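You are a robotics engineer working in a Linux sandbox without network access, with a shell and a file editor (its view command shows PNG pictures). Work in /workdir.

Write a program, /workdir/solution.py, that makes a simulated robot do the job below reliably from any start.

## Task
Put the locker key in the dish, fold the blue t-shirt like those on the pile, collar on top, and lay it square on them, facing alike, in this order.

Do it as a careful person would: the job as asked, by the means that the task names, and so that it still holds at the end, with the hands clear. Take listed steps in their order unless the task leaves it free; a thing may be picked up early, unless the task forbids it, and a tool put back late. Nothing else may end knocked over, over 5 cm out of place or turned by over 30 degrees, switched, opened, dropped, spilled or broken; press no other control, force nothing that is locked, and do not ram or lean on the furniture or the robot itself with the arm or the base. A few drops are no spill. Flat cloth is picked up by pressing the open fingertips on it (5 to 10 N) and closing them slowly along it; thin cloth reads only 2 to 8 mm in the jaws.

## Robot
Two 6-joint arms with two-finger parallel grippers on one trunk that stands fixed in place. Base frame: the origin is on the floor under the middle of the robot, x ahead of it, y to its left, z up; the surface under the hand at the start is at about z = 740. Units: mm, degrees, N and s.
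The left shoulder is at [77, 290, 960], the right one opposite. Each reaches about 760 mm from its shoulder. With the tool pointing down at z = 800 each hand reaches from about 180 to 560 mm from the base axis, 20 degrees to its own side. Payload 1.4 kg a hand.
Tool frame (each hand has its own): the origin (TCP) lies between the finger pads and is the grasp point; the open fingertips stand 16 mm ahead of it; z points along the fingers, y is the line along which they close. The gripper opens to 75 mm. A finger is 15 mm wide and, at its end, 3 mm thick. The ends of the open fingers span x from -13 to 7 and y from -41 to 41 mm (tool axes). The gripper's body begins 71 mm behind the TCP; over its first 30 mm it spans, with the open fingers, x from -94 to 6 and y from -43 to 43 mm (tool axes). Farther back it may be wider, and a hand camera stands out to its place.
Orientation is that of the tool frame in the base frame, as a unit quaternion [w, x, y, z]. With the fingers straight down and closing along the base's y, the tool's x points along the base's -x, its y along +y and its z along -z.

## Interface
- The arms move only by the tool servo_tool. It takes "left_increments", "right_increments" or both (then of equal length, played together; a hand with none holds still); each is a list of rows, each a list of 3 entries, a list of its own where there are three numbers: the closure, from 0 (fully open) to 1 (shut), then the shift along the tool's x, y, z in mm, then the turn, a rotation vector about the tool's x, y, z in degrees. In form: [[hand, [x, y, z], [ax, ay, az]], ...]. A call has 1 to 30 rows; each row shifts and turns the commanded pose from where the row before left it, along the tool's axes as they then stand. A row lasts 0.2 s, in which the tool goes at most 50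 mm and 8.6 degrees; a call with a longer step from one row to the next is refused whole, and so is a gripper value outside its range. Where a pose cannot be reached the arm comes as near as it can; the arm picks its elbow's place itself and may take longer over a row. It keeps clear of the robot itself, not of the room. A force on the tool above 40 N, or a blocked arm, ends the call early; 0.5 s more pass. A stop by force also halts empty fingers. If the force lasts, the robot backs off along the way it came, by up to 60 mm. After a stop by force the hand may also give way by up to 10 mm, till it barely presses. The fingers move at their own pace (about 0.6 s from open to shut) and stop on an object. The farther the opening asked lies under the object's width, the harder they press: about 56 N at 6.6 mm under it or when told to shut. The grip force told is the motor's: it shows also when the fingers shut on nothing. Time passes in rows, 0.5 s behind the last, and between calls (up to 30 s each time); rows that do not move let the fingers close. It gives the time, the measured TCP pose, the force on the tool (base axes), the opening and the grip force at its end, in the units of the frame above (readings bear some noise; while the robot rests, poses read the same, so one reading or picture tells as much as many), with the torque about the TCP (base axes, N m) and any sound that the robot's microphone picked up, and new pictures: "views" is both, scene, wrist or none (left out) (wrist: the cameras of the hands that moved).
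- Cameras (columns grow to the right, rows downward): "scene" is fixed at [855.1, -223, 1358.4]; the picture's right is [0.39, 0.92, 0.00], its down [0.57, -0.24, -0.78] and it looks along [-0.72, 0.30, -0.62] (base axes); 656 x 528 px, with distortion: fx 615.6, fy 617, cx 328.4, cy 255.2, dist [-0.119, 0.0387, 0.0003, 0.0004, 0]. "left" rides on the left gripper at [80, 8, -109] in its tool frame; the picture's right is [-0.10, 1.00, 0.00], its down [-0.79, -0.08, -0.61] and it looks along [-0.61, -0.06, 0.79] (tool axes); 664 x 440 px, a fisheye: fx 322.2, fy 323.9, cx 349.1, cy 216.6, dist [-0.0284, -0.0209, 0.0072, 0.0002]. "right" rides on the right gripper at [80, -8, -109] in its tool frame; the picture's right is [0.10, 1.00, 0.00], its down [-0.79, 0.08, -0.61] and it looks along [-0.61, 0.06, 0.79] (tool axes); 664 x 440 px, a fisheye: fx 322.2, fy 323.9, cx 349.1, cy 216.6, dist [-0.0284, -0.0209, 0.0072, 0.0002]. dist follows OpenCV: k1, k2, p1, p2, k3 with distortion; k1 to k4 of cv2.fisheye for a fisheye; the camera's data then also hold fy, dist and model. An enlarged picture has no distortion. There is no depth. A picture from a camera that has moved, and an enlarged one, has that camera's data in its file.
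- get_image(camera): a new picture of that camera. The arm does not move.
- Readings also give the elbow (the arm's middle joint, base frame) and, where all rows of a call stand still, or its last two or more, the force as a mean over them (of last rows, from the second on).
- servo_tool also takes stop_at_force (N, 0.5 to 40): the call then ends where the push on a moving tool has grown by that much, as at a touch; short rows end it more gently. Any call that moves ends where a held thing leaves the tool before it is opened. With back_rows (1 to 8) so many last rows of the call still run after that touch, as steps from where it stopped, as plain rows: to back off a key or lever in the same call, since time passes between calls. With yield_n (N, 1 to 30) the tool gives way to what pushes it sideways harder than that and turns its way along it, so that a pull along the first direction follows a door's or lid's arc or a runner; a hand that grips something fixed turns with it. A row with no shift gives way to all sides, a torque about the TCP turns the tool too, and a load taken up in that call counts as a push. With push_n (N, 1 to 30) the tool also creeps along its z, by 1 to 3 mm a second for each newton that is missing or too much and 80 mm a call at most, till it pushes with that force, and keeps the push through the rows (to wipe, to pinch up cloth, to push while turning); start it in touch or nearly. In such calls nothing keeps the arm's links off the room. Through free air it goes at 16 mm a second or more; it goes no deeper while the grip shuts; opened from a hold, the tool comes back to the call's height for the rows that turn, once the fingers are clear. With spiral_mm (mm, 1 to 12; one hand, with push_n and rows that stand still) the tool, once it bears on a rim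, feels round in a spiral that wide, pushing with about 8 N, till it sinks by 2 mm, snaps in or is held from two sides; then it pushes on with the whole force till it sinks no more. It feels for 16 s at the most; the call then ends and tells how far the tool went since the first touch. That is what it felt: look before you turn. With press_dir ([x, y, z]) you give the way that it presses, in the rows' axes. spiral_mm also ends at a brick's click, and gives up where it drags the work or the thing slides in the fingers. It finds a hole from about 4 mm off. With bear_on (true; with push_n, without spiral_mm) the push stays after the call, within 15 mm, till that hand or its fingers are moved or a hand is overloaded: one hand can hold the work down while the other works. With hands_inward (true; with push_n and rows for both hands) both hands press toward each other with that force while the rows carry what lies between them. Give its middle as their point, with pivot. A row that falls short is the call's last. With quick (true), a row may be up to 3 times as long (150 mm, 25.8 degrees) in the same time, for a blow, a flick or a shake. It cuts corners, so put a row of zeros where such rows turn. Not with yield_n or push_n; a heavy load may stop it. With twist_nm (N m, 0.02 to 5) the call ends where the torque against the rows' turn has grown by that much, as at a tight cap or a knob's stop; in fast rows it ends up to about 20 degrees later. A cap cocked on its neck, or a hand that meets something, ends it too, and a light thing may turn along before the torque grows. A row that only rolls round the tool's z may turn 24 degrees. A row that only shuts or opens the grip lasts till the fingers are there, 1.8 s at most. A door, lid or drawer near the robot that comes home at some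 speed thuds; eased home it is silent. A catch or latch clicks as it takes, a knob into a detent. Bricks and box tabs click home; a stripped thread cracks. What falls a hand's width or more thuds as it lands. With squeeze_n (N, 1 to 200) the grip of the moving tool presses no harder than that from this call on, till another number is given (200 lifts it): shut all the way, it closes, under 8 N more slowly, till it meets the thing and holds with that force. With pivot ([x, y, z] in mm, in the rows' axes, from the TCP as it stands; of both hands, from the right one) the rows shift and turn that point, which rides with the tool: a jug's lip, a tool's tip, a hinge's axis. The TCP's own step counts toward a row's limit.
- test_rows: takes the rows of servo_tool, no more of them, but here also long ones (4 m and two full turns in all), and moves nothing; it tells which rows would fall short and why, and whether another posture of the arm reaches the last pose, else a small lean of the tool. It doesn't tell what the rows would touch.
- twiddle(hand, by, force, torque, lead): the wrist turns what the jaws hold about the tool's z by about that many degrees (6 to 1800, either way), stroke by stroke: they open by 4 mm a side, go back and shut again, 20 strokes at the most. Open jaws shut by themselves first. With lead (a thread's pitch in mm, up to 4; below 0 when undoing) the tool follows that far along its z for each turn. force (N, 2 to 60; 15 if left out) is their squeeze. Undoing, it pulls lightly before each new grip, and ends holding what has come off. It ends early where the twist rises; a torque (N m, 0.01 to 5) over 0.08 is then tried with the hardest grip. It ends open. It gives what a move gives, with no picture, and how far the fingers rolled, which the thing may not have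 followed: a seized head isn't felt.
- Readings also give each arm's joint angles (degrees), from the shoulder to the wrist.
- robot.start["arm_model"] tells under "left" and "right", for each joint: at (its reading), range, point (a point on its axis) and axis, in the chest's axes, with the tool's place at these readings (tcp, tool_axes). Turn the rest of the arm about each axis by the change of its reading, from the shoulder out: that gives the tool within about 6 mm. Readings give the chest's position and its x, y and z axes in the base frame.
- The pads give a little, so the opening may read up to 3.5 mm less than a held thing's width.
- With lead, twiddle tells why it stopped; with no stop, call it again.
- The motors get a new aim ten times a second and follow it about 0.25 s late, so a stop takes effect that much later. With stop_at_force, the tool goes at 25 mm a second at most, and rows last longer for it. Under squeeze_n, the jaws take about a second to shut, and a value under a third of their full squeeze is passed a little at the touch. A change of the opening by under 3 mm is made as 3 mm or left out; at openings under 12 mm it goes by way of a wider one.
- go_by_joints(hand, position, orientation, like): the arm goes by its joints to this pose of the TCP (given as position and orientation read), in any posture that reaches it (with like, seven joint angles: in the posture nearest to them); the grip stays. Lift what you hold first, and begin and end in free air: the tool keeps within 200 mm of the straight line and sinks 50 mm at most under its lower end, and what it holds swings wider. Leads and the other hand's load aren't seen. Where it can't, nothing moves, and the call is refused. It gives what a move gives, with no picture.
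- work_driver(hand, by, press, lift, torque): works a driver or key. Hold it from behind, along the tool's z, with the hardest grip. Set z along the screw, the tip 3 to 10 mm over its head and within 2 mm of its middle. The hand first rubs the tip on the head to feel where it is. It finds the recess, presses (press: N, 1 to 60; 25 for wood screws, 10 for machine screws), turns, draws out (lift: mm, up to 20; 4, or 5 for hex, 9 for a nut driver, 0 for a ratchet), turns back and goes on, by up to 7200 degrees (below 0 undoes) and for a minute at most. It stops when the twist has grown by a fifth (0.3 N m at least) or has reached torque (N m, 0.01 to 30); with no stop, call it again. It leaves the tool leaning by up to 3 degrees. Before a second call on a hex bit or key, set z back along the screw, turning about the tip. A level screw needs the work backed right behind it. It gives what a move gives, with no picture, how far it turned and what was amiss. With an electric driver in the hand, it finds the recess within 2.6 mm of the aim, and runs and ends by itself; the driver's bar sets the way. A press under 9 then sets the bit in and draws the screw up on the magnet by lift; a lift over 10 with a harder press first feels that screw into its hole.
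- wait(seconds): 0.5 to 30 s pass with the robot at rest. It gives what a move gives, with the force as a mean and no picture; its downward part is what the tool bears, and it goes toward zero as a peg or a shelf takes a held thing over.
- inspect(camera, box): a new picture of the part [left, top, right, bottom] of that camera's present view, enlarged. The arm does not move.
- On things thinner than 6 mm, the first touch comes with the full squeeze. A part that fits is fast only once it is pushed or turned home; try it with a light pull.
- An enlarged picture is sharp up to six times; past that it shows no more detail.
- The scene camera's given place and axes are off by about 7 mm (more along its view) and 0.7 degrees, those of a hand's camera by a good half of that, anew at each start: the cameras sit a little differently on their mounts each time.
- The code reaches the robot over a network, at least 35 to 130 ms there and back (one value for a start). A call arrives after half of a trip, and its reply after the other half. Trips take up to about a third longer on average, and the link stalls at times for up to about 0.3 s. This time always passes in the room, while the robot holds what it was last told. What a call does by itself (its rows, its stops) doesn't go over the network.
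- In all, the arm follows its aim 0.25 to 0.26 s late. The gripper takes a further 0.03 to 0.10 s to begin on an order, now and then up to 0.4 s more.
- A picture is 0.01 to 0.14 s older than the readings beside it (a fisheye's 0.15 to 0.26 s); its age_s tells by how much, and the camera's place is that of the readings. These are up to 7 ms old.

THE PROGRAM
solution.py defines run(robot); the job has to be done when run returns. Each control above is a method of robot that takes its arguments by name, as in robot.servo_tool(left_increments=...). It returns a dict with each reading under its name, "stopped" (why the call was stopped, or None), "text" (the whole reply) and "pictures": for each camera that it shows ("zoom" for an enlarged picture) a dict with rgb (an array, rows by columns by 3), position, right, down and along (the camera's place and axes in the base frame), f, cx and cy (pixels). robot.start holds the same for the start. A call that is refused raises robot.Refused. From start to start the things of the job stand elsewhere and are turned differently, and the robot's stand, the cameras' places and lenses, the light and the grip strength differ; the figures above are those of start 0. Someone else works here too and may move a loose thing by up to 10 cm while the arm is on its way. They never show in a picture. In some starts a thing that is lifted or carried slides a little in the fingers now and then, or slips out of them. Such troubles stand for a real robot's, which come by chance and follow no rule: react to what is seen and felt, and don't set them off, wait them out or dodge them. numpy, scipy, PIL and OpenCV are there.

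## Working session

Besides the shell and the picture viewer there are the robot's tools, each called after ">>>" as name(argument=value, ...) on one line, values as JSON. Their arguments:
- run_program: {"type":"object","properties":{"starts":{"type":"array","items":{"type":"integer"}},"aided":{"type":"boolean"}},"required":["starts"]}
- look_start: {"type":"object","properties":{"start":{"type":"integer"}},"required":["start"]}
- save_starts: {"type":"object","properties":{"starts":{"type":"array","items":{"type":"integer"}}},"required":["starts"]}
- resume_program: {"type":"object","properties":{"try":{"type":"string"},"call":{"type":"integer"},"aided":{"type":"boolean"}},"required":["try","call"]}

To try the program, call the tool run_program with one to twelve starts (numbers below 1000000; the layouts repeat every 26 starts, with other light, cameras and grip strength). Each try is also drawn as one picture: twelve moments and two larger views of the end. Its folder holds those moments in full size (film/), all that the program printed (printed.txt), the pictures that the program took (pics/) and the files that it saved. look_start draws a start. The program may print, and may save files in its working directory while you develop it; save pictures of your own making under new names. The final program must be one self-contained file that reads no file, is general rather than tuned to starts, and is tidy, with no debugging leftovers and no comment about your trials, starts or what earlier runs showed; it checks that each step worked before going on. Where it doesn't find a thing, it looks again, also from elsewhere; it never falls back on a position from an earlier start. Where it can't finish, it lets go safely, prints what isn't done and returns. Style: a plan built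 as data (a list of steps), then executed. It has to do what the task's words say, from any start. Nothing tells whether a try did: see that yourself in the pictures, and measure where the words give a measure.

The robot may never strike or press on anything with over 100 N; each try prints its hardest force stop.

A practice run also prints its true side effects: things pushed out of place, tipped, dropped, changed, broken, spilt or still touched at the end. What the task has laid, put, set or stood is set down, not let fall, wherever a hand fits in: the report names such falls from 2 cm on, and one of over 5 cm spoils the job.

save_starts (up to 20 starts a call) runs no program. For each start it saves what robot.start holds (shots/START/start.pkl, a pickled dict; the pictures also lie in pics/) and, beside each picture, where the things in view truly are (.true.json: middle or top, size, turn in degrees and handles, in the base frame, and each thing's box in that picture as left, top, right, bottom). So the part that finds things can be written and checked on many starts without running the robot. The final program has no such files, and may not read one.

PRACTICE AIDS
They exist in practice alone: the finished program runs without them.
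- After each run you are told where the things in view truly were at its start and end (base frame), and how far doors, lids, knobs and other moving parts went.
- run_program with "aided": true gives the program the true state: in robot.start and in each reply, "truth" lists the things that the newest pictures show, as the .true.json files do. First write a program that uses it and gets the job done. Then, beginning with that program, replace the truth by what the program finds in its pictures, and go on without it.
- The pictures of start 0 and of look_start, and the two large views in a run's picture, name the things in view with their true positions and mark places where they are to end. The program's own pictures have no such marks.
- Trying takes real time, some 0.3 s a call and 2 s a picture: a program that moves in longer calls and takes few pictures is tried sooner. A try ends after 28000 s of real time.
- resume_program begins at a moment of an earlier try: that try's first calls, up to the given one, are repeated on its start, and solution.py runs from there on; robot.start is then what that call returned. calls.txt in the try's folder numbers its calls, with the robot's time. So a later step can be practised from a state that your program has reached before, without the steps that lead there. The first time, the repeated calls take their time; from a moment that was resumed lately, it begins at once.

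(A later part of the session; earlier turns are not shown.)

```bash
cd /workdir; cat dev/job.py
```

```text
# ---------------------------------------------------------------- the job
def outlook(tip, roll, lean):
    return Way(vec(*tip), roll, 0., vec(*lean, 0))


CORNERS = dict(left=outlook((308, 429, 1244), -55, (53, 1)), right=outlook((308, -429, 1244), 55, (53, -1)))
OVER_RIGHT = dict(left=outlook((230, 140, 1120), -3, (12, -25)), right=outlook((345, -221, 1319), -88, (61, -4)))
OVER_LEFT = dict(left=outlook((345, 221, 1319), 88, (61, 4)), right=outlook((230, -140, 1120), 3, (12, 25)))
LANE = 140.                                     # the y along which the shirt is spread
STRIPE_LINE, SHOULDER_LINE = 604., 726.         # the x at which its stripe and its shoulders then lie
DISH_ASIDE = 485.                               # the y at which the dish is clear of the spread shirt
PILE_NEAR = Fit(vec(502, -350, TABLE), -62., 1.)    # where both hands reach over the pile
PILE_HEIGHT, SHIRT_HEIGHT = 39., 30.
PINCH_INSET = 22.                               # from the first fold to where the left hand pinches
Hold = namedtuple('Hold', 'gap retreat')        # the least gap of a good pinch; how far back a new one is tried
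ONE_LAYER = dict(left=Hold(1., 0.), right=Hold(1., 0.))
TWO_LAYERS = dict(left=Hold(2.9, 0.), right=Hold(4.15, 9.))
PULL = 4.5                                      # with which the hands draw apart, so that the shirt hangs smooth
LAYING = [  # the hands over the pile: to the left, height, step, turn, forward, and their share of a correction
    (-112, 534, 45, -4, -22, 1), (-112, 535, 45, -4, -22, 1), (-112, 536, 45, -4, -22, 1),  # the shirt comes to rest
    (-97, 504, 40, -4, -22, 1), (-7, 350, 35, -5, -27, 1),                          # its left sleeve touches down
    (28, 312, 25, -6, 13, 1), (220, 287, 35, -3, 5, 1),                             # its left side is drawn smooth
    (195, 267, 35, -2.5, 0, .8), (-7, 180, 30, 0, -7, .4), (-126, 14, 30, 3.2, -13, 0)]     # its chest is laid on that


def pair(stations, apart, roll=0., right_roll=0., pull=0.):
    """Way points for both hands at the ends of a level line: (x, y, height, turn, step) of its middle."""
    ways = {h: [] for h in HANDS}
    for x, y, z, turn, step in stations:
        for h in HANDS:
            tip = vec(x, y, TABLE + 5 + z) + SIDE[h] * apart / 2 * toward(turn + 90)
            ahead, wanted = bearing(h, tip), roll + turn + right_roll * (h == 'right')
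            ways[h].append(Way(tip, np.clip(wanted, ahead - 108, ahead + 108),
                               force=SIDE[h] * pull * toward(turn + 90), step=step))
    return ways


def laying(piles, along, apart, correction=0.):
    """Way points that lay the hanging shirt to and fro; each hand goes by its own sight of the pile."""
    ways = {}
    for h, pile in piles.items():
        stations = [(*placed(pile, along + forward + share * correction, leftward)[:2], z + PILE_HEIGHT,
                     pile.angle + 90 + turn, step) for leftward, z, step, turn, forward, share in LAYING]
        *early, late, last = pair(stations, apart, -90, pull=PULL)[h]
        ways[h] = early + [late._replace(force=.6 * late.force),
                           last._replace(force=0 * Z, lean=30 * toward(pile.angle + 90))]
    return ways


class Job:
    def __init__(self, robot):
        self.arms = Arms(robot)
        self.front = None                                   # the x of the table's near edge
        self.seen = []                                      # the newest pictures
        self.knob = self.dish = self.dish_home = self.pile = self.pile_home = None
        self.half = None                                    # where the doubled shirt has its fold
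        self.under = self.neck = None                       # the pile under the laid shirt; where its neck belongs
        self.label = Fit(STRIPE_TO_MIDDLE * X, 0., 1.)      # the pile as seen from the stripe on its top
        self.laid = False                                   # whether the shirt is on the pile

    # ------------------------------------------------------------ shared moves
    def look(self, **ways):
        self.arms.move(**ways, rest=2, settle=True, views='wrist')
        self.seen = [View(self.arms.now, h, self.arms.offsets[h]) for h in ways]
        self.arms.resync()
        return self.seen

    def look_round(self):
        return [view for poses in (OVER_LEFT, OVER_RIGHT, CORNERS) for view in self.look(**poses)]

    def holds(self, *hands):
        for h in hands:
            if not .3 < self.arms.gap(h) < 25:
                raise Trouble('the %s hand has no cloth' % h)

    def carry(self, **ways):
        self.arms.move(**ways, jolts=2)
        self.holds(*ways)

    def let_go(self, *hands):
        """Opens a little; the fingers then swing upright as they rise, so that no fold stays hung on them."""
        ways = {}
        for h in hands:
            w = self.arms.way[h]._replace(grip=.65)
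            across = toward(w.roll + 90)
            swung = w._replace(lean=w.lean - 1.4 * (w.lean @ across) * across, grip=.55)
            ways[h] = [raised(w, 1.5), w, raised(w, 1.5), raised(w, 22, step=12), raised(swung, 40),
                       raised(swung, 50, roll=w.roll + 14), raised(swung, 60, roll=w.roll - 14),
                       Way(w.tip + 130 * Z, w.roll)]
        self.arms.move(**ways)

    def pinch(self, force=6., layers=ONE_LAYER, **grasps):
        """Pinches the cloth up from just above it; a hand that gets too little tries harder, and clear of the edge."""
        missed = dict(grasps)
        for press in np.linspace(force, 10, 3):
            self.arms.pinch(**missed, force=press)
            dbg('gaps', [self.arms.gap(h) for h in grasps])  # DEV
            missed = {h: w for h, w in missed.items() if self.arms.gap(h) < layers[h].gap}
            if not missed or press == 10:
                break
            ways = {}
            for h, w in missed.items():
                shift = 10 * X * (w.tip[0] < self.front + 45) - layers[h].retreat * toward(w.roll)
                missed[h] = w._replace(tip=w.tip + shift, grip=w.grip - .08)
                ways[h] = [raised(w, 4, grip=1.), raised(w, 6), raised(w, 6), raised(missed[h], 35)]
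            self.arms.move(**ways)
        self.holds(*grasps)

    def take(self, choices, **how):
        """Pinches the cloth up with the first of these grasps that the arms can take."""
        for grasps in choices:
            if self.arms.clear(**{h: [raised(w, 170), w, w._replace(force=-7 * Z)] for h, w in grasps.items()}):
                dbg('choice', [(round(w.roll), round(norm(w.lean))) for w in grasps.values()])  # DEV
                self.arms.move(**{h: [raised(w, 170), raised(w, 70)] for h, w in grasps.items()})
                return self.pinch(**how, **grasps)
        raise Trouble('the arms cannot take the cloth there')

    def stand_clear(self):
        """Sets down what the hands hold and takes them out of the way."""
        arms = self.arms
        busy = [h for h in HANDS if arms.way[h].grip > .9 and arms.gap(h) > .3]
        lowered = {}
        for h in busy:
            w = arms.way[h]
            spot = vec(max(w.tip[0], self.front + 40), w.tip[1], 0)
            height = min(w.tip[2] - TABLE, 20 if arms.gap(h) > 25 else 60)
            lowered[h] = [Way(level(spot, w.tip[2] - TABLE)), Way(level(spot, height), step=30)]
        if busy:
            arms.move(**lowered)
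            self.let_go(*busy)
        low = {h: raised(w, 130, step=30) for h, w in arms.way.items() if w.tip[2] < TABLE + 130}
        if low:
            arms.move(**low)
        for h in sorted(HANDS, key=lambda h: -SIDE[h] * arms.way[h].tip[1]):
            arms.move(**{h: CORNERS[h]})

    def survey(self):
        views = [View(self.arms.now, h) for h in HANDS if h in self.arms.now.get('pictures', ())] + self.look_round()
        self.arms.offsets = calibrate(views)
        self.front = table_edge(views[-6:])
        dbg('survey', self.front, self.arms.offsets)  # DEV

    # ------------------------------------------------------------ the key and the dish
    def see_dish(self, near):
        """The dish from close by, and that picture; where it is gone, it is sought from afar."""
        grip = float(self.arms.way['left'].grip > .9)
        for _ in range(3):
            view, = self.look(left=upright('left', level(near, 140), 0., grip))
            dish = Map([view], View.dark, 23.).fit(DISH, near, 130, span(0, 45, 3))
            dbg('dish', near, dish)  # DEV
            if dish.score > .33 and norm(dish.at - level(near)) < 50:
                return dish, view
            near = dish.at if dish.score > .33 else find_dish(self.look(left=CORNERS['left']._replace(grip=grip))).at
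        raise Trouble('the dish is not in sight')

    def pick_key(self, hand, knob):
        """Lifts the key by its knob; tells how its blade stands to the hand."""
        arms, roll = self.arms, bearing(hand, knob)
        for _ in range(3):
            view, = self.look(**{hand: raised(upright(hand, knob, roll, 0.), 75)})
            seen = knob_pixel(view)
            if seen is None:
                raise Trouble('the key is not under the hand')
            was, knob = knob, view.ground(seen, knob[2] + 2)[0] - 2 * Z
            if norm(knob - was) < 25:
                break
        blade = blade_heading(view, knob)
        dbg('key', knob, blade)  # DEV
        off = wrap(blade - roll, 180)
        roll += off - np.clip(off, -40, 40)
        grasp = upright(hand, knob + (hand == 'right') * 3 * Z - 2 * Z, roll, .2)
        arms.move(**{hand: [raised(grasp, 50), raised(grasp, 12, step=20)]})
        arms.creep(hand, grasp)
        arms.squeeze(hand, 1.)
        if not 26 < arms.gap(hand) < 38:
            arms.squeeze(hand, .2)
            raise Trouble('the key is not in the fingers')
        arms.move(**{hand: raised(grasp, 75, grip=1.)})
        return blade - roll

    def set_key(self, hand, goal, blade):
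        """Sets the key down with its middle at the goal."""
        arms, roll = self.arms, bearing(hand, goal)
        down = upright(hand, goal + 10 * Z - 12 * toward(roll + blade), roll, 1.)
        arms.move(**{hand: [raised(down, 75), raised(down, 12, step=20)]})
        if arms.gap(hand) < 15:
            raise Trouble('the key has left the fingers')
        arms.creep(hand, down)
        arms.squeeze(hand, .38)
        arms.move(**{hand: [raised(down, 50, grip=.38, step=25), raised(down, 160, grip=.38)]})

    def key_into_dish(self):
        views = self.look(**CORNERS)
        dish, knob = find_dish(views), find_key(views)
        if knob is None:
            knob = find_key(self.look_round())
        if knob is None:
            raise Trouble('the key is not in sight')
        ahead = bearing('left', knob)
        if not can_reach('left', knob, ahead, 28 * toward(ahead)):
            spot = free_spot(views, self.front)
            self.set_key('right', spot, self.pick_key('right', knob))
            seen = find_key(self.look(right=CORNERS['right']))
            knob = level(spot, 12) if seen is None else seen
        if norm(level(knob) - dish.at) > 40:
            blade = self.pick_key('left', knob)
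            self.arms.move(left=upright('left', level(dish.at, 95), 0., 1.))
            dish, _ = self.see_dish(dish.at)
            self.set_key('left', level(dish.at, 4), blade)
        self.dish = self.dish_with_key(dish.at)

    def dish_with_key(self, near):
        dish, view = self.see_dish(near)
        self.knob = find_key([view])
        if self.knob is None or abs((self.knob - dish.at) @ rot(Z, dish.angle))[:2].max() > 42:
            raise Trouble('the key is not in the dish')
        return dish

    def slide_dish(self, goal, near_enough):
        """Draws the dish along by its rim, away from the key's knob, until it is seen at the goal."""
        arms, radii = self.arms, itertools.cycle((52, 64, 40))
        radius = next(radii)
        for _ in range(6):
            dish = self.dish
            if norm(dish.at - goal) < near_enough:
                return
            roll = wrap(dish.angle, 90)
            side = toward(roll + 90) * (-1 if (self.knob - dish.at) @ toward(roll + 90) > 11 else 1)
            rim = upright('left', level(dish.at, 10) + radius * side, roll, .42)
            end = upright('left', rim.tip + goal - dish.at + 6 * unit(goal - dish.at), roll, 1.)
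            arms.move(left=[raised(rim, 60), rim._replace(step=20)], rest=1)
            dbg('rim', arms.tip('left') - rim.tip)  # DEV
            if arms.tip('left')[2] < rim.tip[2] + 12:
                arms.squeeze('left', 1.)
            if 1 < arms.gap('left') < 15:
                arms.move(left=end._replace(step=30), rest=1)
            else:
                radius = next(radii)
            arms.squeeze('left', .65)
            arms.move(left=raised(arms.way['left'], 50, step=25))
            self.dish = self.dish_with_key(arms.way['left'].tip - 52 * side)
        if norm(self.dish.at - goal) > 2 * near_enough:
            raise Trouble('the dish does not come where it should')

    def dish_aside(self):
        if self.dish_home is None:
            self.dish_home = self.dish.at
        self.slide_dish(level((self.dish.at[0], max(self.dish.at[1], DISH_ASIDE))), 20)
        self.arms.move(left=CORNERS['left'])

    def dish_back(self):
        if self.dish_home is not None:
            self.dish = self.dish_with_key(self.dish.at)
            self.slide_dish(self.dish_home, 16)
            self.arms.move(left=CORNERS['left'])

    # ------------------------------------------------------------ the pile
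    def see_stripe(self, near):
        """The stripe on top of a pile that stands about there."""
        pose, height = OVER_RIGHT['right'], PILE_HEIGHT + SHIRT_HEIGHT * self.laid
        best = Fit(placed(near, -STRIPE_TO_MIDDLE, 0), near.angle, 0.)
        for y in (np.clip(near.at[1] + 270, -221, -90), None, -300, -60):
            way = pose._replace(tip=vec(pose.tip[0], y, pose.tip[2])) if y else \
                sighting('right', best.at + height * Z, bearing('right', best.at), 400.)
            stripe = find_stripe(self.look(right=way), best.at, best.angle, height, 60.)
            dbg('pile', near[:2], stripe)  # DEV
            if stripe and stripe.score > best.score:
                best = stripe
            if best.score > 140 or (y is None and best.score > 115):
                break
        if best.score < 100:
            raise Trouble('the pile is not in sight')
        return best

    def see_pile(self, near):
        stripe = self.see_stripe(near)
        self.pile = Fit(placed(stripe, *self.label.at[:2]), stripe.angle + self.label.angle, 1.)

    def drag_pile(self, push):
        """Slides the pile by pressing on its top."""
        points, headings, piles = push_path(self.pile, push, 20)
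        points, headings = points + [points[-1] + 14 * toward(headings[-1])], np.r_[headings, headings[-1]]
        ways = [Way(p + (PILE_HEIGHT + 2) * Z, bearing('right', p), 1.) for p in points]
< truncated lines 286-326 >
...        return
            was = self.pile
            pushes = next_pushes(was, goal, min(self.front + 90, goal.at[0]), leftmost, not self.laid, in_vain)
            if not pushes:
                break
            if not self.laid: dbg('drag', np.round([pushes[0].point.real, np.degrees(np.angle(pushes[0].way)), pushes[0].amount]))  # DEV
            push, expected = self.push_pile(pushes) if self.laid else self.drag_pile(pushes[0])
            self.see_pile(expected)
            dbg('at', self.pile[:2], goal[:2])  # DEV
            if off(self.pile, was) < .25 * off(expected, was):
                in_vain.append(push)
        if off(self.pile, goal) > 2.2:
            raise Trouble('the pile does not come where it should')

    def fetch_pile(self):
        self.see_pile(self.pile or Fit(vec(540, -480, TABLE), 0., 1.))
        self.pile_home = self.pile_home or self.pile
        self.slide_pile(PILE_NEAR, -120, (18, 6))

    def pile_back(self):
        if self.pile_home:
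            self.see_pile(self.pile)
            self.slide_pile(self.pile_home._replace(at=placed(self.pile_home, 0, 3)), 0, (15, 10))
            self.arms.move(right=CORNERS['right'])

    # ------------------------------------------------------------ the shirt
    def find_corner(self, outline, near, radius, angle, looks):
        """A corner of the hem, from the first of these looks that shows it well."""
        fits = []
        for poses in looks:
            fits.append(Map(self.look(**poses)).fit(outline, near, radius, span(angle, 21, 3)))
            dbg('corner', fits[-1])  # DEV
            if fits[-1].score > .7:
                break
        best = max(fits, key=lambda fit: fit.score)
        if best.score < .52:
            raise Trouble('a corner of the hem is not in sight')
        return best

    def take_hem(self):
        """The right hand takes the near corner of the hem."""
        arms, along_edge = self.arms, outlook((max(self.front + 85, 260), -100, 1100), 40, (11, 26))
        corner = self.find_corner(NEAR_HEM_CORNER, vec(self.front + 50, 230, 0), 150, -87,
                                  [dict(right=along_edge), dict(right=OVER_LEFT['right']), dict(left=CORNERS['left'])])
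        arms.move(right=Way(vec(max(self.front + 90, 330), -50, 950), 45, .4))
        self.take(dict(right=upright('right', placed(corner, 20, inset), bearing('right', corner.at) + turn, .4))
                  for inset, turn in ((26, -23), (30, -3), (34, 12), (48, 0), (62, 0), (80, 0)))

    def spread(self):
        """Draws the hem out until the left hand can take its other corner, lifts the shirt and lays it flat."""
        arms, near = self.arms, self.arms.way['right']
        end = level((max(near.tip[0], 285), near.tip[1] - 376), 60)
        self.carry(right=[raised(near, 40), Way(end + vec(-10, 170, 0), near.roll), Way(end, 90)])
        expected = level(end) + 445 * toward(69)
        corner = self.find_corner(FAR_HEM_CORNER, expected, 90, -35, [dict(left=way) for way in (
            CORNERS['left'], sighting('left', expected, -20, 400.), OVER_LEFT['left'])])
        far = upright('left', placed(corner, 22, -22), corner.angle, .4)
        arms.move(left=raised(far, 70))
        self.pinch(left=far)
        for path in ([(430, 250, 47), (330, 560, 47), (330, 705, 40), (330, 706, 40)],
                     [(560, 690, 47), (620, 650, 47), (665, 595, 45), (680, 560, 40), (270, 200, 35), (268, 25, 35)]):
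            self.carry(**pair([(x, LANE, z, 0, step) for x, z, step in path], 460, 0, 120))
        self.let_go(*HANDS)

    def fold_in_half(self):
        """Lifts the shirt by both sides at its waist, so that it hangs double, and lays it down chest up."""
        views = self.look(**CORNERS)
        stripe, top = find_stripe(views, vec(600, LANE, 0), 0., shortest=100.), Map(views)
        if not stripe or norm(stripe.at - vec(605, LANE, TABLE)) > 90 or abs(stripe.angle) > 25:
            raise Trouble('the shirt does not lie flat, chest up')
        # The long side shows the body's heading better than the stripe does; a shirt that lies short holds slack.
        side = top.extent(placed(stripe, -180, 0), stripe.angle + 90, 290, 30)
        shoulder = placed(stripe, top.extent(placed(stripe, 0, 110), stripe.angle, 260, 30), 110)
        slack = np.clip(SHOULDER_LINE - shoulder[0], -35, 35)
        stripe = stripe._replace(angle=.85 * stripe.angle + np.clip(.21 * (HALF_BODY - side), -5, 5) - .055 * slack)
        shift = np.clip(.3 * (STRIPE_LINE - stripe.at[0]), -12, 12)
        line = placed(stripe, shift - STRIPE_TO_WAIST, 0)
        dbg('slack', slack, side)  # DEV
        reach = {h: top.extent(line, stripe.angle + 90 * SIDE[h], 275) for h in HANDS}
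        dbg('flat', stripe, reach)  # DEV
        self.take([{h: upright(h, line + (reach[h] - 20) * toward(stripe.angle + 90 * SIDE[h]), stripe.angle + 90, .4)
                    for h in HANDS}])
        x, y, _ = line
        self.half = Fit(vec(max(331, self.front + 40), LANE, TABLE), -5., 1.)
        apart = max(sum(reach.values()) - 30, 445)
        self.carry(**pair([(x, y, 60, stripe.angle, 30), (x + 30, LANE, 410, 0, 40)], apart, 90))
        ways = pair([(*placed(self.half, d, 0)[:2], z, self.half.angle, step) for d, z, step in
                     ((min(370, 715 - self.half.at[0]), 385, 47), (100, 100, 47), (0, 14, 25))], apart, 90)
        for h in HANDS:
            ways[h][-1] = ways[h][-1]._replace(lean=30 * toward(self.half.angle))
        self.carry(**ways)
        self.let_go(*HANDS)

    def sight_pile(self):
        """The pile as each hand sees it from near where it will lay the shirt."""
        self.see_pile(self.pile)
        pile = self.pile
        stripe, seen = placed(pile, -STRIPE_TO_MIDDLE, 0), {}
        dbg('mark', Fit(stripe, pile.angle, 1))  # DEV
        target = placed(pile, -STRIPE_TO_MIDDLE, -40) + PILE_HEIGHT * Z
        for h in ('right', 'left'):
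            views = self.look(**{h: sighting(h, target, pile.angle, 300.)})
            seen[h] = find_stripe(views, stripe, pile.angle, PILE_HEIGHT) or pile._replace(at=stripe)
            dbg('sight', seen[h])  # DEV
            if h == 'right':
                self.arms.move(right=CORNERS['right'])
        angle = np.mean([pile.angle] + [s.angle for s in seen.values()])
        return {h: Fit(s.at + STRIPE_TO_MIDDLE * toward(angle), angle, 1.) for h, s in seen.items()}

    def sight_half(self):
        """The doubled shirt's stripe and neck, how far it reaches behind and ahead of the stripe, and its skew."""
        far = self.look(**CORNERS)
        stripe = find_stripe(far, placed(self.half, 125, 0), self.half.angle, 8.)
        if not stripe:
            raise Trouble('the shirt does not lie doubled, chest up')
        top = Map(far, height=6.)
        crease = top.fit([(0, 160), (0, -160)], placed(stripe, -125, 0), 40, span(self.half.angle, 12, 1))
        axis = Fit(stripe.at, (stripe.angle + crease.angle) / 2, 1.)
        back = top.extent(placed(axis, 0, -REAR_INSET), axis.angle + 180, 180)
        dbg('half', stripe, crease.angle, crease.score, back)  # DEV
        if crease.score < .5 or not 90 < back < 175:
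            raise Trouble('the shirt does not lie doubled')
        left, right = self.look(left=sighting('left', placed(axis, -62, 10), axis.angle, 370.),
                                right=sighting('right', placed(axis, 175, -90), axis.angle))
        chest = find_stripe([left], axis.at, axis.angle, 8.) or axis
        shoulders = Map([right], height=5.)
        neck = shoulders.fit(NECKLINE, placed(axis, STRIPE_TO_NECK, 0), 44, span(axis.angle, 14, 2), 6)
        dbg('close', chest, neck)  # DEV
        if neck.score < .55:
            neck = axis._replace(at=placed(axis, STRIPE_TO_NECK, 0))
        angle = (axis.angle + 2 * heading(neck.at - chest.at)) / 3
        chest, neck = chest._replace(angle=angle), neck._replace(angle=angle)
        back = (back + Map([left], height=8.).extent(placed(chest, 0, -REAR_INSET), angle + 180, 180)) / 2
        front = STRIPE_TO_NECK - 70 + shoulders.extent(placed(neck, -70, -FORE_INSET), angle, 100)
        dbg('reach', back, front, angle)  # DEV
        return chest, neck, back, front, heading(neck.at - chest.at) - crease.angle

    def fold_onto_pile(self):
        """Lifts the doubled shirt along the line of its right fold and lays it so that both sides go under."""
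        piles = self.sight_pile()
        chest, neck, back, front, skew = self.sight_half()
        hem = STRIPE_TO_HEM - 2 * back
        ahead = min(front - 22, np.clip(hem - 41, 114, 160))    # on both layers if that is near enough to the shoulder
        inward = np.clip(3.2 * (skew + .5), -9, 16)    # the side folds are to run square to the first one
        dbg('inward', inward)  # DEV
        rear = placed(chest, PINCH_INSET - back, inward - REAR_INSET)
        fore = placed(neck, ahead - STRIPE_TO_NECK, -FORE_INSET)
        roll = chest.angle
        self.take((dict(left=Way(rear, roll - a, .5, lean * toward(roll - a)),
                        right=upright('right', fore, roll + b, .25))
                   for a, b in ((0, 0), (12, 0), (15, 12), (24, 20), (32, 28), (42, 36))
                   for lean in (14, 25, 36)), force=8., layers=TWO_LAYERS)
        grasps = dict(self.arms.way)
        ahead, fore = ahead + (grasps['right'].tip - fore) @ toward(roll), grasps['right'].tip
        dbg('ahead', ahead)  # DEV
        apart = norm(fore - grasps['left'].tip) + 8
        x, y, _ = (rear + fore) / 2
        ways = pair([(x, y, 100, roll + 90, 30), (x - 30, y - 10, 400, roll + 70, 40),
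                     (x - 60, y - 60, 550, roll + 55, 40)], apart, -90, pull=PULL)
        for h, grasp in grasps.items():
            ways[h][0] = raised(grasp, 100, grip=1., force=ways[h][0].force, step=30)
            ways[h][1] = ways[h][1]._replace(lean=grasp.lean)
        self.carry(**ways)
        self.lay_square(piles, (ahead - STRIPE_TO_NECK + PINCH_INSET) / 2, apart)
        self.let_go(*HANDS)
        self.under, self.neck = piles['right'], min(MIDDLE_TO_NECK, back + 33)

    def lay(self, ways):
        self.carry(**{h: w[:3] for h, w in ways.items()})
        self.laid = True
        self.carry(**{h: w[3:] for h, w in ways.items()})

    def lay_square(self, piles, along, apart):
        """Lays the shirt and looks along its near edge; if its left side has come down askew, it is laid again."""
        arms, ways = self.arms, laying(piles, along, apart)
        self.lay(ways)
        arms.move(left=arms.way['left'], rest=1, views='wrist')
        lead = corner_lead(View(arms.now, 'left', arms.offsets['left']), piles['left'])
        dbg('lay', 0, lead)  # DEV
        if not -15 < lead < 12:
            self.carry(**{h: [w[-2], w[-3]._replace(tip=(w[-3].tip + w[-2].tip) / 2 + 130 * Z), w[3]]
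                          for h, w in ways.items()})
            self.lay(laying(piles, along, apart, np.clip(-1 - lead, -25, 35)))
            arms.move(left=arms.way['left'], rest=1, views='wrist')  # DEV
            dbg('lay', 1, corner_lead(View(arms.now, 'left', arms.offsets['left']), piles['left']))  # DEV

    def smooth_collar(self):
        """The collar sags in the air; while it is seen to lie short, the open fingertips draw it forward."""
        arms, pile = self.arms, self.under
        arms.move(left=CORNERS['left'])
        first = upright('right', placed(pile, LENGTH / 2 - 60, 0) + (PILE_HEIGHT + 12) * Z, pile.angle, 0.)
        for most in (28, 14):
            self.see_stripe(self.pile)
            short = self.neck - Map(self.seen, height=PILE_HEIGHT).extent(self.pile.at, self.pile.angle, 230, 40)
            dbg('laid0', short, self.neck)  # DEV
            if short < 5:
                return
            ways = [first._replace(tip=first.tip + d * toward(pile.angle))
                    for d in np.linspace(0, 8 + 1.2 * min(short, most), 5)]
            arms.move(right=[raised(first, 130), raised(first, 80), raised(first, 28, step=20)])
            arms.shove('right', [raised(first, k) for k in (18, 9, 0, 0, 0)] + ways + ways[-1:] * 4,
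                       downward(0, 0, 0, 4, 8) + [5 * toward(pile.angle) - 8 * Z] * 7 + downward(4, 0))
            dbg('drawn', (arms.tip('right') - first.tip) @ rot(Z, pile.angle), norm(ways[-1].tip - first.tip))  # DEV
            arms.move(right=[raised(ways[-1], 25, step=12), raised(ways[-1], 110)])

    def check_pile(self):
        """Looks whether the shirt lies square on the pile, and notes where its stripe is on it."""
        stripe = self.see_stripe(self.pile)
        beyond = borders(self.seen, self.pile, PILE_HEIGHT) - vec(LENGTH, WIDTH, LENGTH, WIDTH) / 2
        dbg('laid', beyond)  # DEV
        label = Fit((self.pile.at - stripe.at) @ rot(Z, stripe.angle), self.pile.angle - stripe.angle, 1.)
        dbg('label', label)  # DEV
        if norm(label.at - STRIPE_TO_MIDDLE * X) > 45 or abs(label.angle) > 14:
            raise Trouble('the shirt does not lie square on the pile')
        self.label = label
        if beyond.max() > 50:
            raise Trouble('a part of the shirt sticks out')


Step = namedtuple('Step', 'name act tries tidies', defaults=(False,))
PLAN = [
    Step('look over the table', Job.survey, 2),
    Step('put the key in the dish', Job.key_into_dish, 4),
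    Step('make room by moving the dish aside', Job.dish_aside, 2),
    Step('take the shirt by its hem', Job.take_hem, 3),
    Step('spread the shirt', Job.spread, 1),
    Step('bring the pile within reach of both hands', Job.fetch_pile, 2),
    Step('fold the shirt in half', Job.fold_in_half, 2),
    Step('fold its sides under and lay it on the pile', Job.fold_onto_pile, 2),
    Step('smooth its collar', Job.smooth_collar, 1),
    Step('make sure that it lies square', Job.check_pile, 2),
    Step('put the pile back', Job.pile_back, 2, tidies=True),
    Step('put the dish back', Job.dish_back, 2, tidies=True),
]


def attempt(job, step):
    """Whether the step came out right in one of its tries; after each failure the hands let go and stand clear."""
    for _ in range(step.tries):
        try:
            dbg('==', step.act.__name__)  # DEV
            step.act(job)
            return True
        except (Trouble, job.arms.robot.Refused) as trouble:
            print('Could not %s: %s.' % (step.name, trouble))
            dbg('TROUBLE', trouble)  # DEV
        for _ in range(2):
            with contextlib.suppress(Trouble, job.arms.robot.Refused):
                job.stand_clear()
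                break
    return False


def run(robot):
    job, undone = Job(robot), []
    for step in PLAN:
        if (undone and not step.tidies) or not attempt(job, step):
            undone.append(step.name)
        save(job.arms)  # DEV
    with contextlib.suppress(Exception): job.look(**CORNERS); job.see_pile(job.pile); dbg('end'); zoom(job); save(job.arms)  # DEV
    print('Not done: %s.' % '; '.join(undone) if undone else 'Done.')
```

```bash
cd /workdir; head -40 runs/063_start1367/dbg.txt; echo; head -40 runs/063_start1369/dbg.txt; cat runs/063_start1367/printed.txt | head; head -30 runs/063_start1367/calls.txt | cut -c1-250
```

```text
== survey
#1 t=4.8 (5s) rl | l [ 336  218 1325] e[ 1 -2  0] F[ 0  1 -3] g75.1 | r [ 228 -145 1130] e[2 1 1] F[1 0 2] g75.1  
#2 t=8.8 (5s) rl | l [ 228  145 1131] e[ 1 -1  1] F[0 1 0] g75.1 | r [ 334 -221 1324] e[0 0 0] F[ 0 -2  0] g75.1  
#3 t=14.3 (5s) rl | l [ 300  429 1254] e[2 0 3] F[0 0 1] g75.1 | r [ 297 -428 1251] e[-1  0  0] F[0 0 1] g75.1  
survey 172.0 {'left': array([ 0. , -0.2, -0.3,  1.3,  0.4,  1.1]), 'right': array([-0.2,  0.3,  0.1,  2.6,  0.9, -5.1])}
== key_into_dish
#4 t=17.2 (5s) rl | l [ 305  432 1254] e[2 2 1] F[1 0 1] g75.1 | r [ 303 -428 1258] e[ 0 -2  0] F[ 0 -2  2] g75.1  
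#5 t=22.3 (5s) l | l [ 248 -206  834] e[ 3  1 -1] F[ 2 -3  0] g75.1 | r [ 303 -428 1258] e[ 0 -2  0] F[-1 -1  2] g75.1  
#6 t=24.1 (2s) l | l [ 255 -185  840] e[ 2 -2  4] F[0 2 0] g75.1 | r [ 303 -428 1258] e[ 0 -2  0] F[0 0 2] g75.1  
key [ 253.4 -181.1  752. ] 60.0
#7 t=25.5 (1s)  | l [ 256 -183  777] e[ 2 -1  7] F[ 2 -4  1] g59.9 | r [ 303 -428 1258] e[ 0 -1  0] F[ 0 -2  1] g75.1  
#8 t=26.7 (1s)  | l [ 256 -180  762] e[ 1  0 10] F[-2  6  2] g59.9 | r [ 303 -428 1258] e[ 0 -1  0] F[-1 -1  2] g75.1  
creep [1.7 2.  3.6] [-0.2  1.4 -1.3  0.8 -0.3 -0.5]
#9 t=28.1 (1s)  | l [ 257 -183  761] e[ 2 -2  9] F[-1  2  4] g0.0 | r [ 303 -428 1258] e[ 0 -1  0] F[0 0 2] g75.1  
#10 t=29.5 (1s)  | l [ 268 -182  763] e[14 -2 10] F[0 6 2] g60.3 | r [ 303 -428 1258] e[ 0 -1  0] F[-1 -1  0] g75.1  
TROUBLE the key is not in the fingers
#11 t=31.1 (1s)  | l [ 255 -177  878] e[  1   5 -11] F[  5 -10   0] g60.3 | r [ 303 -428 1258] e[ 0 -1  0] F[ 0 -1  1] g75.1  
#12 t=31.8 (0s)  | l [ 256 -177  879] e[  2   5 -10] F[ 2 -4  0] g60.3 | r [ 303 -428 1258] e[ 0 -1  0] F[0 0 2] g75.1  
#13 t=35.6 (2s)  | l [ 302  432 1252] e[-1  2 -1] F[ 1 -2 -4] g73.3 | r [ 303 -428 1258] e[ 0 -1  0] F[-1 -1  2] g75.1  
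== key_into_dish
#14 t=37.4 (3s) rl | l [ 303  432 1255] e[0 1 2] F[0 2 2] g73.3 | r [ 302 -427 1258] e[ 0 -1 -1] F[ 0 -1 -1] g75.1  
#15 t=42.6 (4s) l | l [ 261 -222  842] e[ 3 -1  6] F[-1  2  1] g73.3 | r [ 302 -427 1258] e[ 0 -1 -1] F[ 0 -1  0] g75.1  
#16 t=44.4 (2s) l | l [ 268 -196  835] e[-2  2 -1] F[-2  3 -1] g73.3 | r [ 302 -427 1258] e[ 0 -1 -1] F[0 0 0] g75.1  
key [ 271.3 -196.3  752. ] 5.0
#17 t=46.4 (1s)  | l [ 270 -200  780] e[ 0 -3 10] F[ 1 -1  2] g60.3 | r [ 302 -427 1258] e[ 0 -1 -1] F[-1 -1  0] g75.1  
#18 t=47.6 (1s)  | l [ 268 -194  762] e[-3 -3  9] F[-1 -1  1] g60.3 | r [ 302 -427 1258] e[ 0 -1 -1] F[ 0 -2 -1] g75.1  
creep [-1.8  3.3  3.5] [-0.3  0.6  0.1  0.8  0.3  0.4]
#19 t=48.9 (1s)  | l [ 268 -195  762] e[-3 -4  9] F[-2  4  2] g31.4 | r [ 302 -427 1258] e[ 0 -1 -1] F[-1 -1 -1] g75.1  
#20 t=50.0 (1s)  | l [ 268 -196  826] e[-1  1 -8] F[  4 -11   0] g31.4 | r [ 302 -427 1258] e[ 0 -1 -1] F[ 0 -1  0] g75.1  
#21 t=53.2 (3s)  | l [316 377 841] e[-2 -4 -3] F[-1  0 -1] g31.4 | r [ 302 -427 1258] e[ 0 -1 -1] F[ 0 -1 -1] g75.1  
#22 t=55.1 (3s) l | l [316 379 886] e[-2 -1 -4] F[ 0  0 -2] g31.4 | r [ 302 -427 1258] e[ 0 -1 -1] F[ 0 -1  0] g75.1  
dish [314. 380. 740.] Fit(at=array([304., 378., 740.]), angle=-30.0, score=0.6088588237762451)
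#23 t=57.2 (2s)  | l [302 368 779] e[ 2 -1  4] F[ 1 -1  2] g31.4 | r [ 302 -427 1258] e[ 0 -1 -1] F[0 0 0] g75.1  
#24 t=58.4 (1s)  | l [300 368 766] e[ 1 -1  6] F[-1 -1  6] g31.4 | r [ 302 -427 1258] e[ 0 -1 -1] F[-1 -1  0] g75.1  
creep [ 0.3 -0.8  3. ] [-0.2  0.5  0.4 -0.8 -0.1  0.4]
#25 t=60.0 (1s)  | l [300 367 767] e[ 1 -1  6] F[0 1 0] g46.6 | r [ 302 -427 1258] e[ 0 -1 -1] F[0 0 0] g75.1  
#26 t=61.5 (1s)  | l [300 367 918] e[-2 -2 -6] F[-1 -1 -3] g46.6 | r [ 302 -427 1258] e[ 0 -1 -1] F[ 0 -1 -1] g75.1  
#27 t=63.7 (3s) l | l [313 380 890] e[5 2 1] F[-1  1  2] g74.4 | r [ 302 -426 1258] e[ 0  0 -1] F[1 0 0] g75.1  
dish [304. 378. 740.] Fit(at=array([304., 378., 740.]), angle=-30.0, score=0.7976514101028442)
== dish_aside

== survey
#1 t=4.8 (5s) rl | l [ 336  220 1323] e[ 1 -1 -1] F[1 1 0] g75.0 | r [ 228 -145 1128] e[ 2  1 -2] F[0 0 0] g75.0  
#2 t=8.8 (5s) rl | l [ 229  144 1131] e[ 3 -2  1] F[1 1 2] g75.0 | r [ 335 -220 1324] e[0 1 0] F[ 0 -1 -4] g75.0  
#3 t=14.2 (5s) rl | l [ 300  429 1250] e[2 0 0] F[-1  0 -1] g75.0 | r [ 300 -428 1251] e[2 1 0] F[ 0  0 -1] g75.0  
survey 276.0 {'left': array([-0.2,  0. , -0. ,  3. ,  3.6,  2. ]), 'right': array([-0. , -0. ,  0. ,  0.4, -2. , -1.2])}
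== key_into_dish
#4 t=17.1 (5s) rl | l [ 312  424 1263] e[2 0 0] F[-1  0 -1] g75.0 | r [ 297 -434 1252] e[ 1 -1  2] F[ 1 -1  3] g75.0  
#5 t=22.0 (4s) l | l [ 396 -195  844] e[2 3 1] F[-3  6  0] g75.0 | r [ 297 -434 1252] e[ 1 -1  2] F[ 1 -1  2] g75.0  
key [ 394.1 -176.   752. ] 100.0
#6 t=23.2 (1s)  | l [ 392 -190  784] e[ 2 -1  7] F[0 0 1] g60.0 | r [ 297 -434 1252] e[ 1 -1  2] F[ 0 -1  2] g75.0  
#7 t=24.4 (1s)  | l [ 387 -187  765] e[ 4 -3 12] F[-4  7  3] g60.0 | r [ 297 -434 1252] e[ 1 -1  2] F[ 0 -2  2] g75.0  
creep [-2.5  1.8 -0.3] [ 0.4  0.6  1.1 -0.1  0.3  0.2]
#8 t=25.8 (1s)  | l [ 386 -189  765] e[ 3 -5 12] F[ 6 -7  4] g30.9 | r [ 297 -434 1252] e[ 1 -1  1] F[ 0 -1  2] g75.0  
#9 t=28.0 (2s)  | l [ 388 -188  825] e[ -2   0 -15] F[0 0 0] g0.0 | r [ 297 -434 1252] e[ 1 -1  1] F[0 0 1] g75.0 stopped in row 3 (left hand): the held thing left the tool; the commanded pose is now the measured one ['stopped in row 3 (left hand): the held thing left the tool; the commanded pose is now the measured one']
TROUBLE the arm stopped: stopped in row 3 (left hand): the held thing left the tool; the commanded pose is now the measured one
#10 t=28.8 (1s)  | l [ 388 -190  832] e[  0  -2 -20] F[-5  7  0] g0.0 | r [ 297 -434 1252] e[ 1 -1  1] F[-1 -1  0] g75.0 stopped in row 1 (left hand): the held thing left the tool; the commanded pose is now the measured one ['stopped in row 1 (left hand): the held thing left the tool; the commanded pose is now the measured one']
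#11 t=30.4 (1s)  | l [ 386 -188  944] e[  0   0 -19] F[-3  2 -2] g0.0 | r [ 297 -434 1252] e[ 1 -1  1] F[0 1 0] g75.0  
#12 t=31.1 (0s)  | l [ 386 -188  944] e[ -1   0 -19] F[ 2 -3 -1] g0.0 | r [ 297 -434 1252] e[ 1 -1  1] F[ 0  0 -1] g75.0  
#13 t=34.7 (2s)  | l [ 313  419 1262] e[ 3 -4 -1] F[ 0 -2 -4] g75.0 | r [ 297 -434 1252] e[1 0 1] F[-1 -1  0] g75.0  
== key_into_dish
#14 t=36.4 (3s) rl | l [ 314  421 1266] e[ 5 -3  3] F[0 2 3] g75.0 | r [ 298 -434 1252] e[2 0 2] F[-1  0 -2] g75.0  
resync left [ 4.7 -2.7  2.8]
#15 t=37.2 (0s)  | l [ 312  425 1265] e[2 1 2] F[ 0 -2 -2] g75.0 | r [ 298 -434 1252] e[2 0 2] F[-1  0 -1] g75.0  
#16 t=42.1 (5s) l | l [ 386 -196  848] e[4 0 6] F[-4  4  0] g75.0 | r [ 298 -434 1252] e[2 0 2] F[ 0  0 -2] g75.0  
key [ 382.4 -173.4  752. ] 115.0
#17 t=43.3 (1s)  | l [ 380 -187  784] e[ 2 -1  7] F[-6  8  0] g60.0 | r [ 298 -434 1252] e[2 0 2] F[ 0  0 -1] g75.0  
#18 t=44.5 (1s)  | l [ 378 -185  764] e[ 3  0 11] F[-2  4  2] g60.0 | r [ 298 -434 1252] e[2 0 2] F[ 0 -1 -1] g75.0  
creep [-0.8  0.7 -0.2] [ 0.2  0.8  0.9 -1.   0.1  0.1]
#19 t=45.8 (1s)  | l [ 377 -186  764] e[ 2 -1 11] F[-1  1  3] g31.8 | r [ 298 -434 1252] e[2 0 2] F[ 0 -1 -1] g75.0  
#20 t=46.8 (1s)  | l [ 377 -184  828] e[ -1   2 -12] F[  6 -10   0] g31.8 | r [ 298 -434 1252] e[2 0 2] F[ 1  0 -2] g75.0  
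#21 t=50.1 (4s)  | l [514 442 848] e[ 2 -4  3] F[-8 -2 -3] g31.8 | r [ 298 -434 1252] e[2 0 2] F[ 0  0 -1] g75.0  
#22 t=51.9 (4s) l | l [511 445 884] e[ 0 -1 -7] F[ 2  0 -1] g31.8 | r [ 298 -434 1252] e[2 0 2] F[ 0  0 -1] g75.0  
dish [496. 452. 740.] Fit(at=array([492., 450., 740.]), angle=21.0, score=0.620920717716217)
#23 t=53.9 (2s)  | l [520 445 784] e[ 1 -2  7] F[-8 -3  0] g31.8 | r [ 298 -434 1252] e[2 0 2] F[0 0 0] g75.0  
#24 t=55.1 (1s)  | l [521 446 772] e[ 1 -2 13] F[-7 -3  2] g31.8 | r [ 298 -434 1253] e[2 0 2] F[ 0 -1 -1] g75.0  
creep [ 1.5 -0.5  7. ] [-0.1  1.2 -1.1  0.1  0.3  0.2]
#25 t=56.2 (1s)  | l [522 446 772] e[ 3 -2 13] F[-5 -2  3] g46.8 | r [ 298 -434 1253] e[2 0 2] F[-1  0 -2] g75.0  
#26 t=57.8 (1s)  | l [518 445 915] e[  0  -1 -11] F[-4 -2 -3] g46.8 | r [ 298 -434 1253] e[2 0 2] F[ 0  0 -1] g75.0  
#27 t=59.9 (3s) l | l [509 446 884] e[ 2  2 -7] F[6 3 0] g75.0 | r [ 298 -434 1253] e[2 0 3] F[ 0  0 -1] g75.0  
dish [492. 450. 740.] Fit(at=array([494., 448., 740.]), angle=21.0, score=0.7530413269996643)
Could not put the key in the dish: the key is not in the fingers.
Done.
1 4.8 s servo_tool
2 8.8 s servo_tool
3 14.3 s servo_tool
4 17.2 s servo_tool
5 22.3 s servo_tool
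6 24.1 s servo_tool
7 25.5 s servo_tool
8 26.7 s servo_tool
9 28.1 s servo_tool
10 29.5 s servo_tool
11 31.1 s servo_tool
12 31.8 s servo_tool
13 35.6 s servo_tool
14 37.4 s servo_tool
15 42.6 s servo_tool
16 44.4 s servo_tool
17 46.4 s servo_tool
18 47.6 s servo_tool
19 48.9 s servo_tool
20 50.0 s servo_tool
21 53.2 s servo_tool
22 55.1 s servo_tool
23 57.2 s servo_tool
24 58.4 s servo_tool
25 60.0 s servo_tool
26 61.5 s servo_tool
27 63.7 s servo_tool
28 66.0 s servo_tool
29 67.4 s servo_tool
30 69.0 s servo_tool
```

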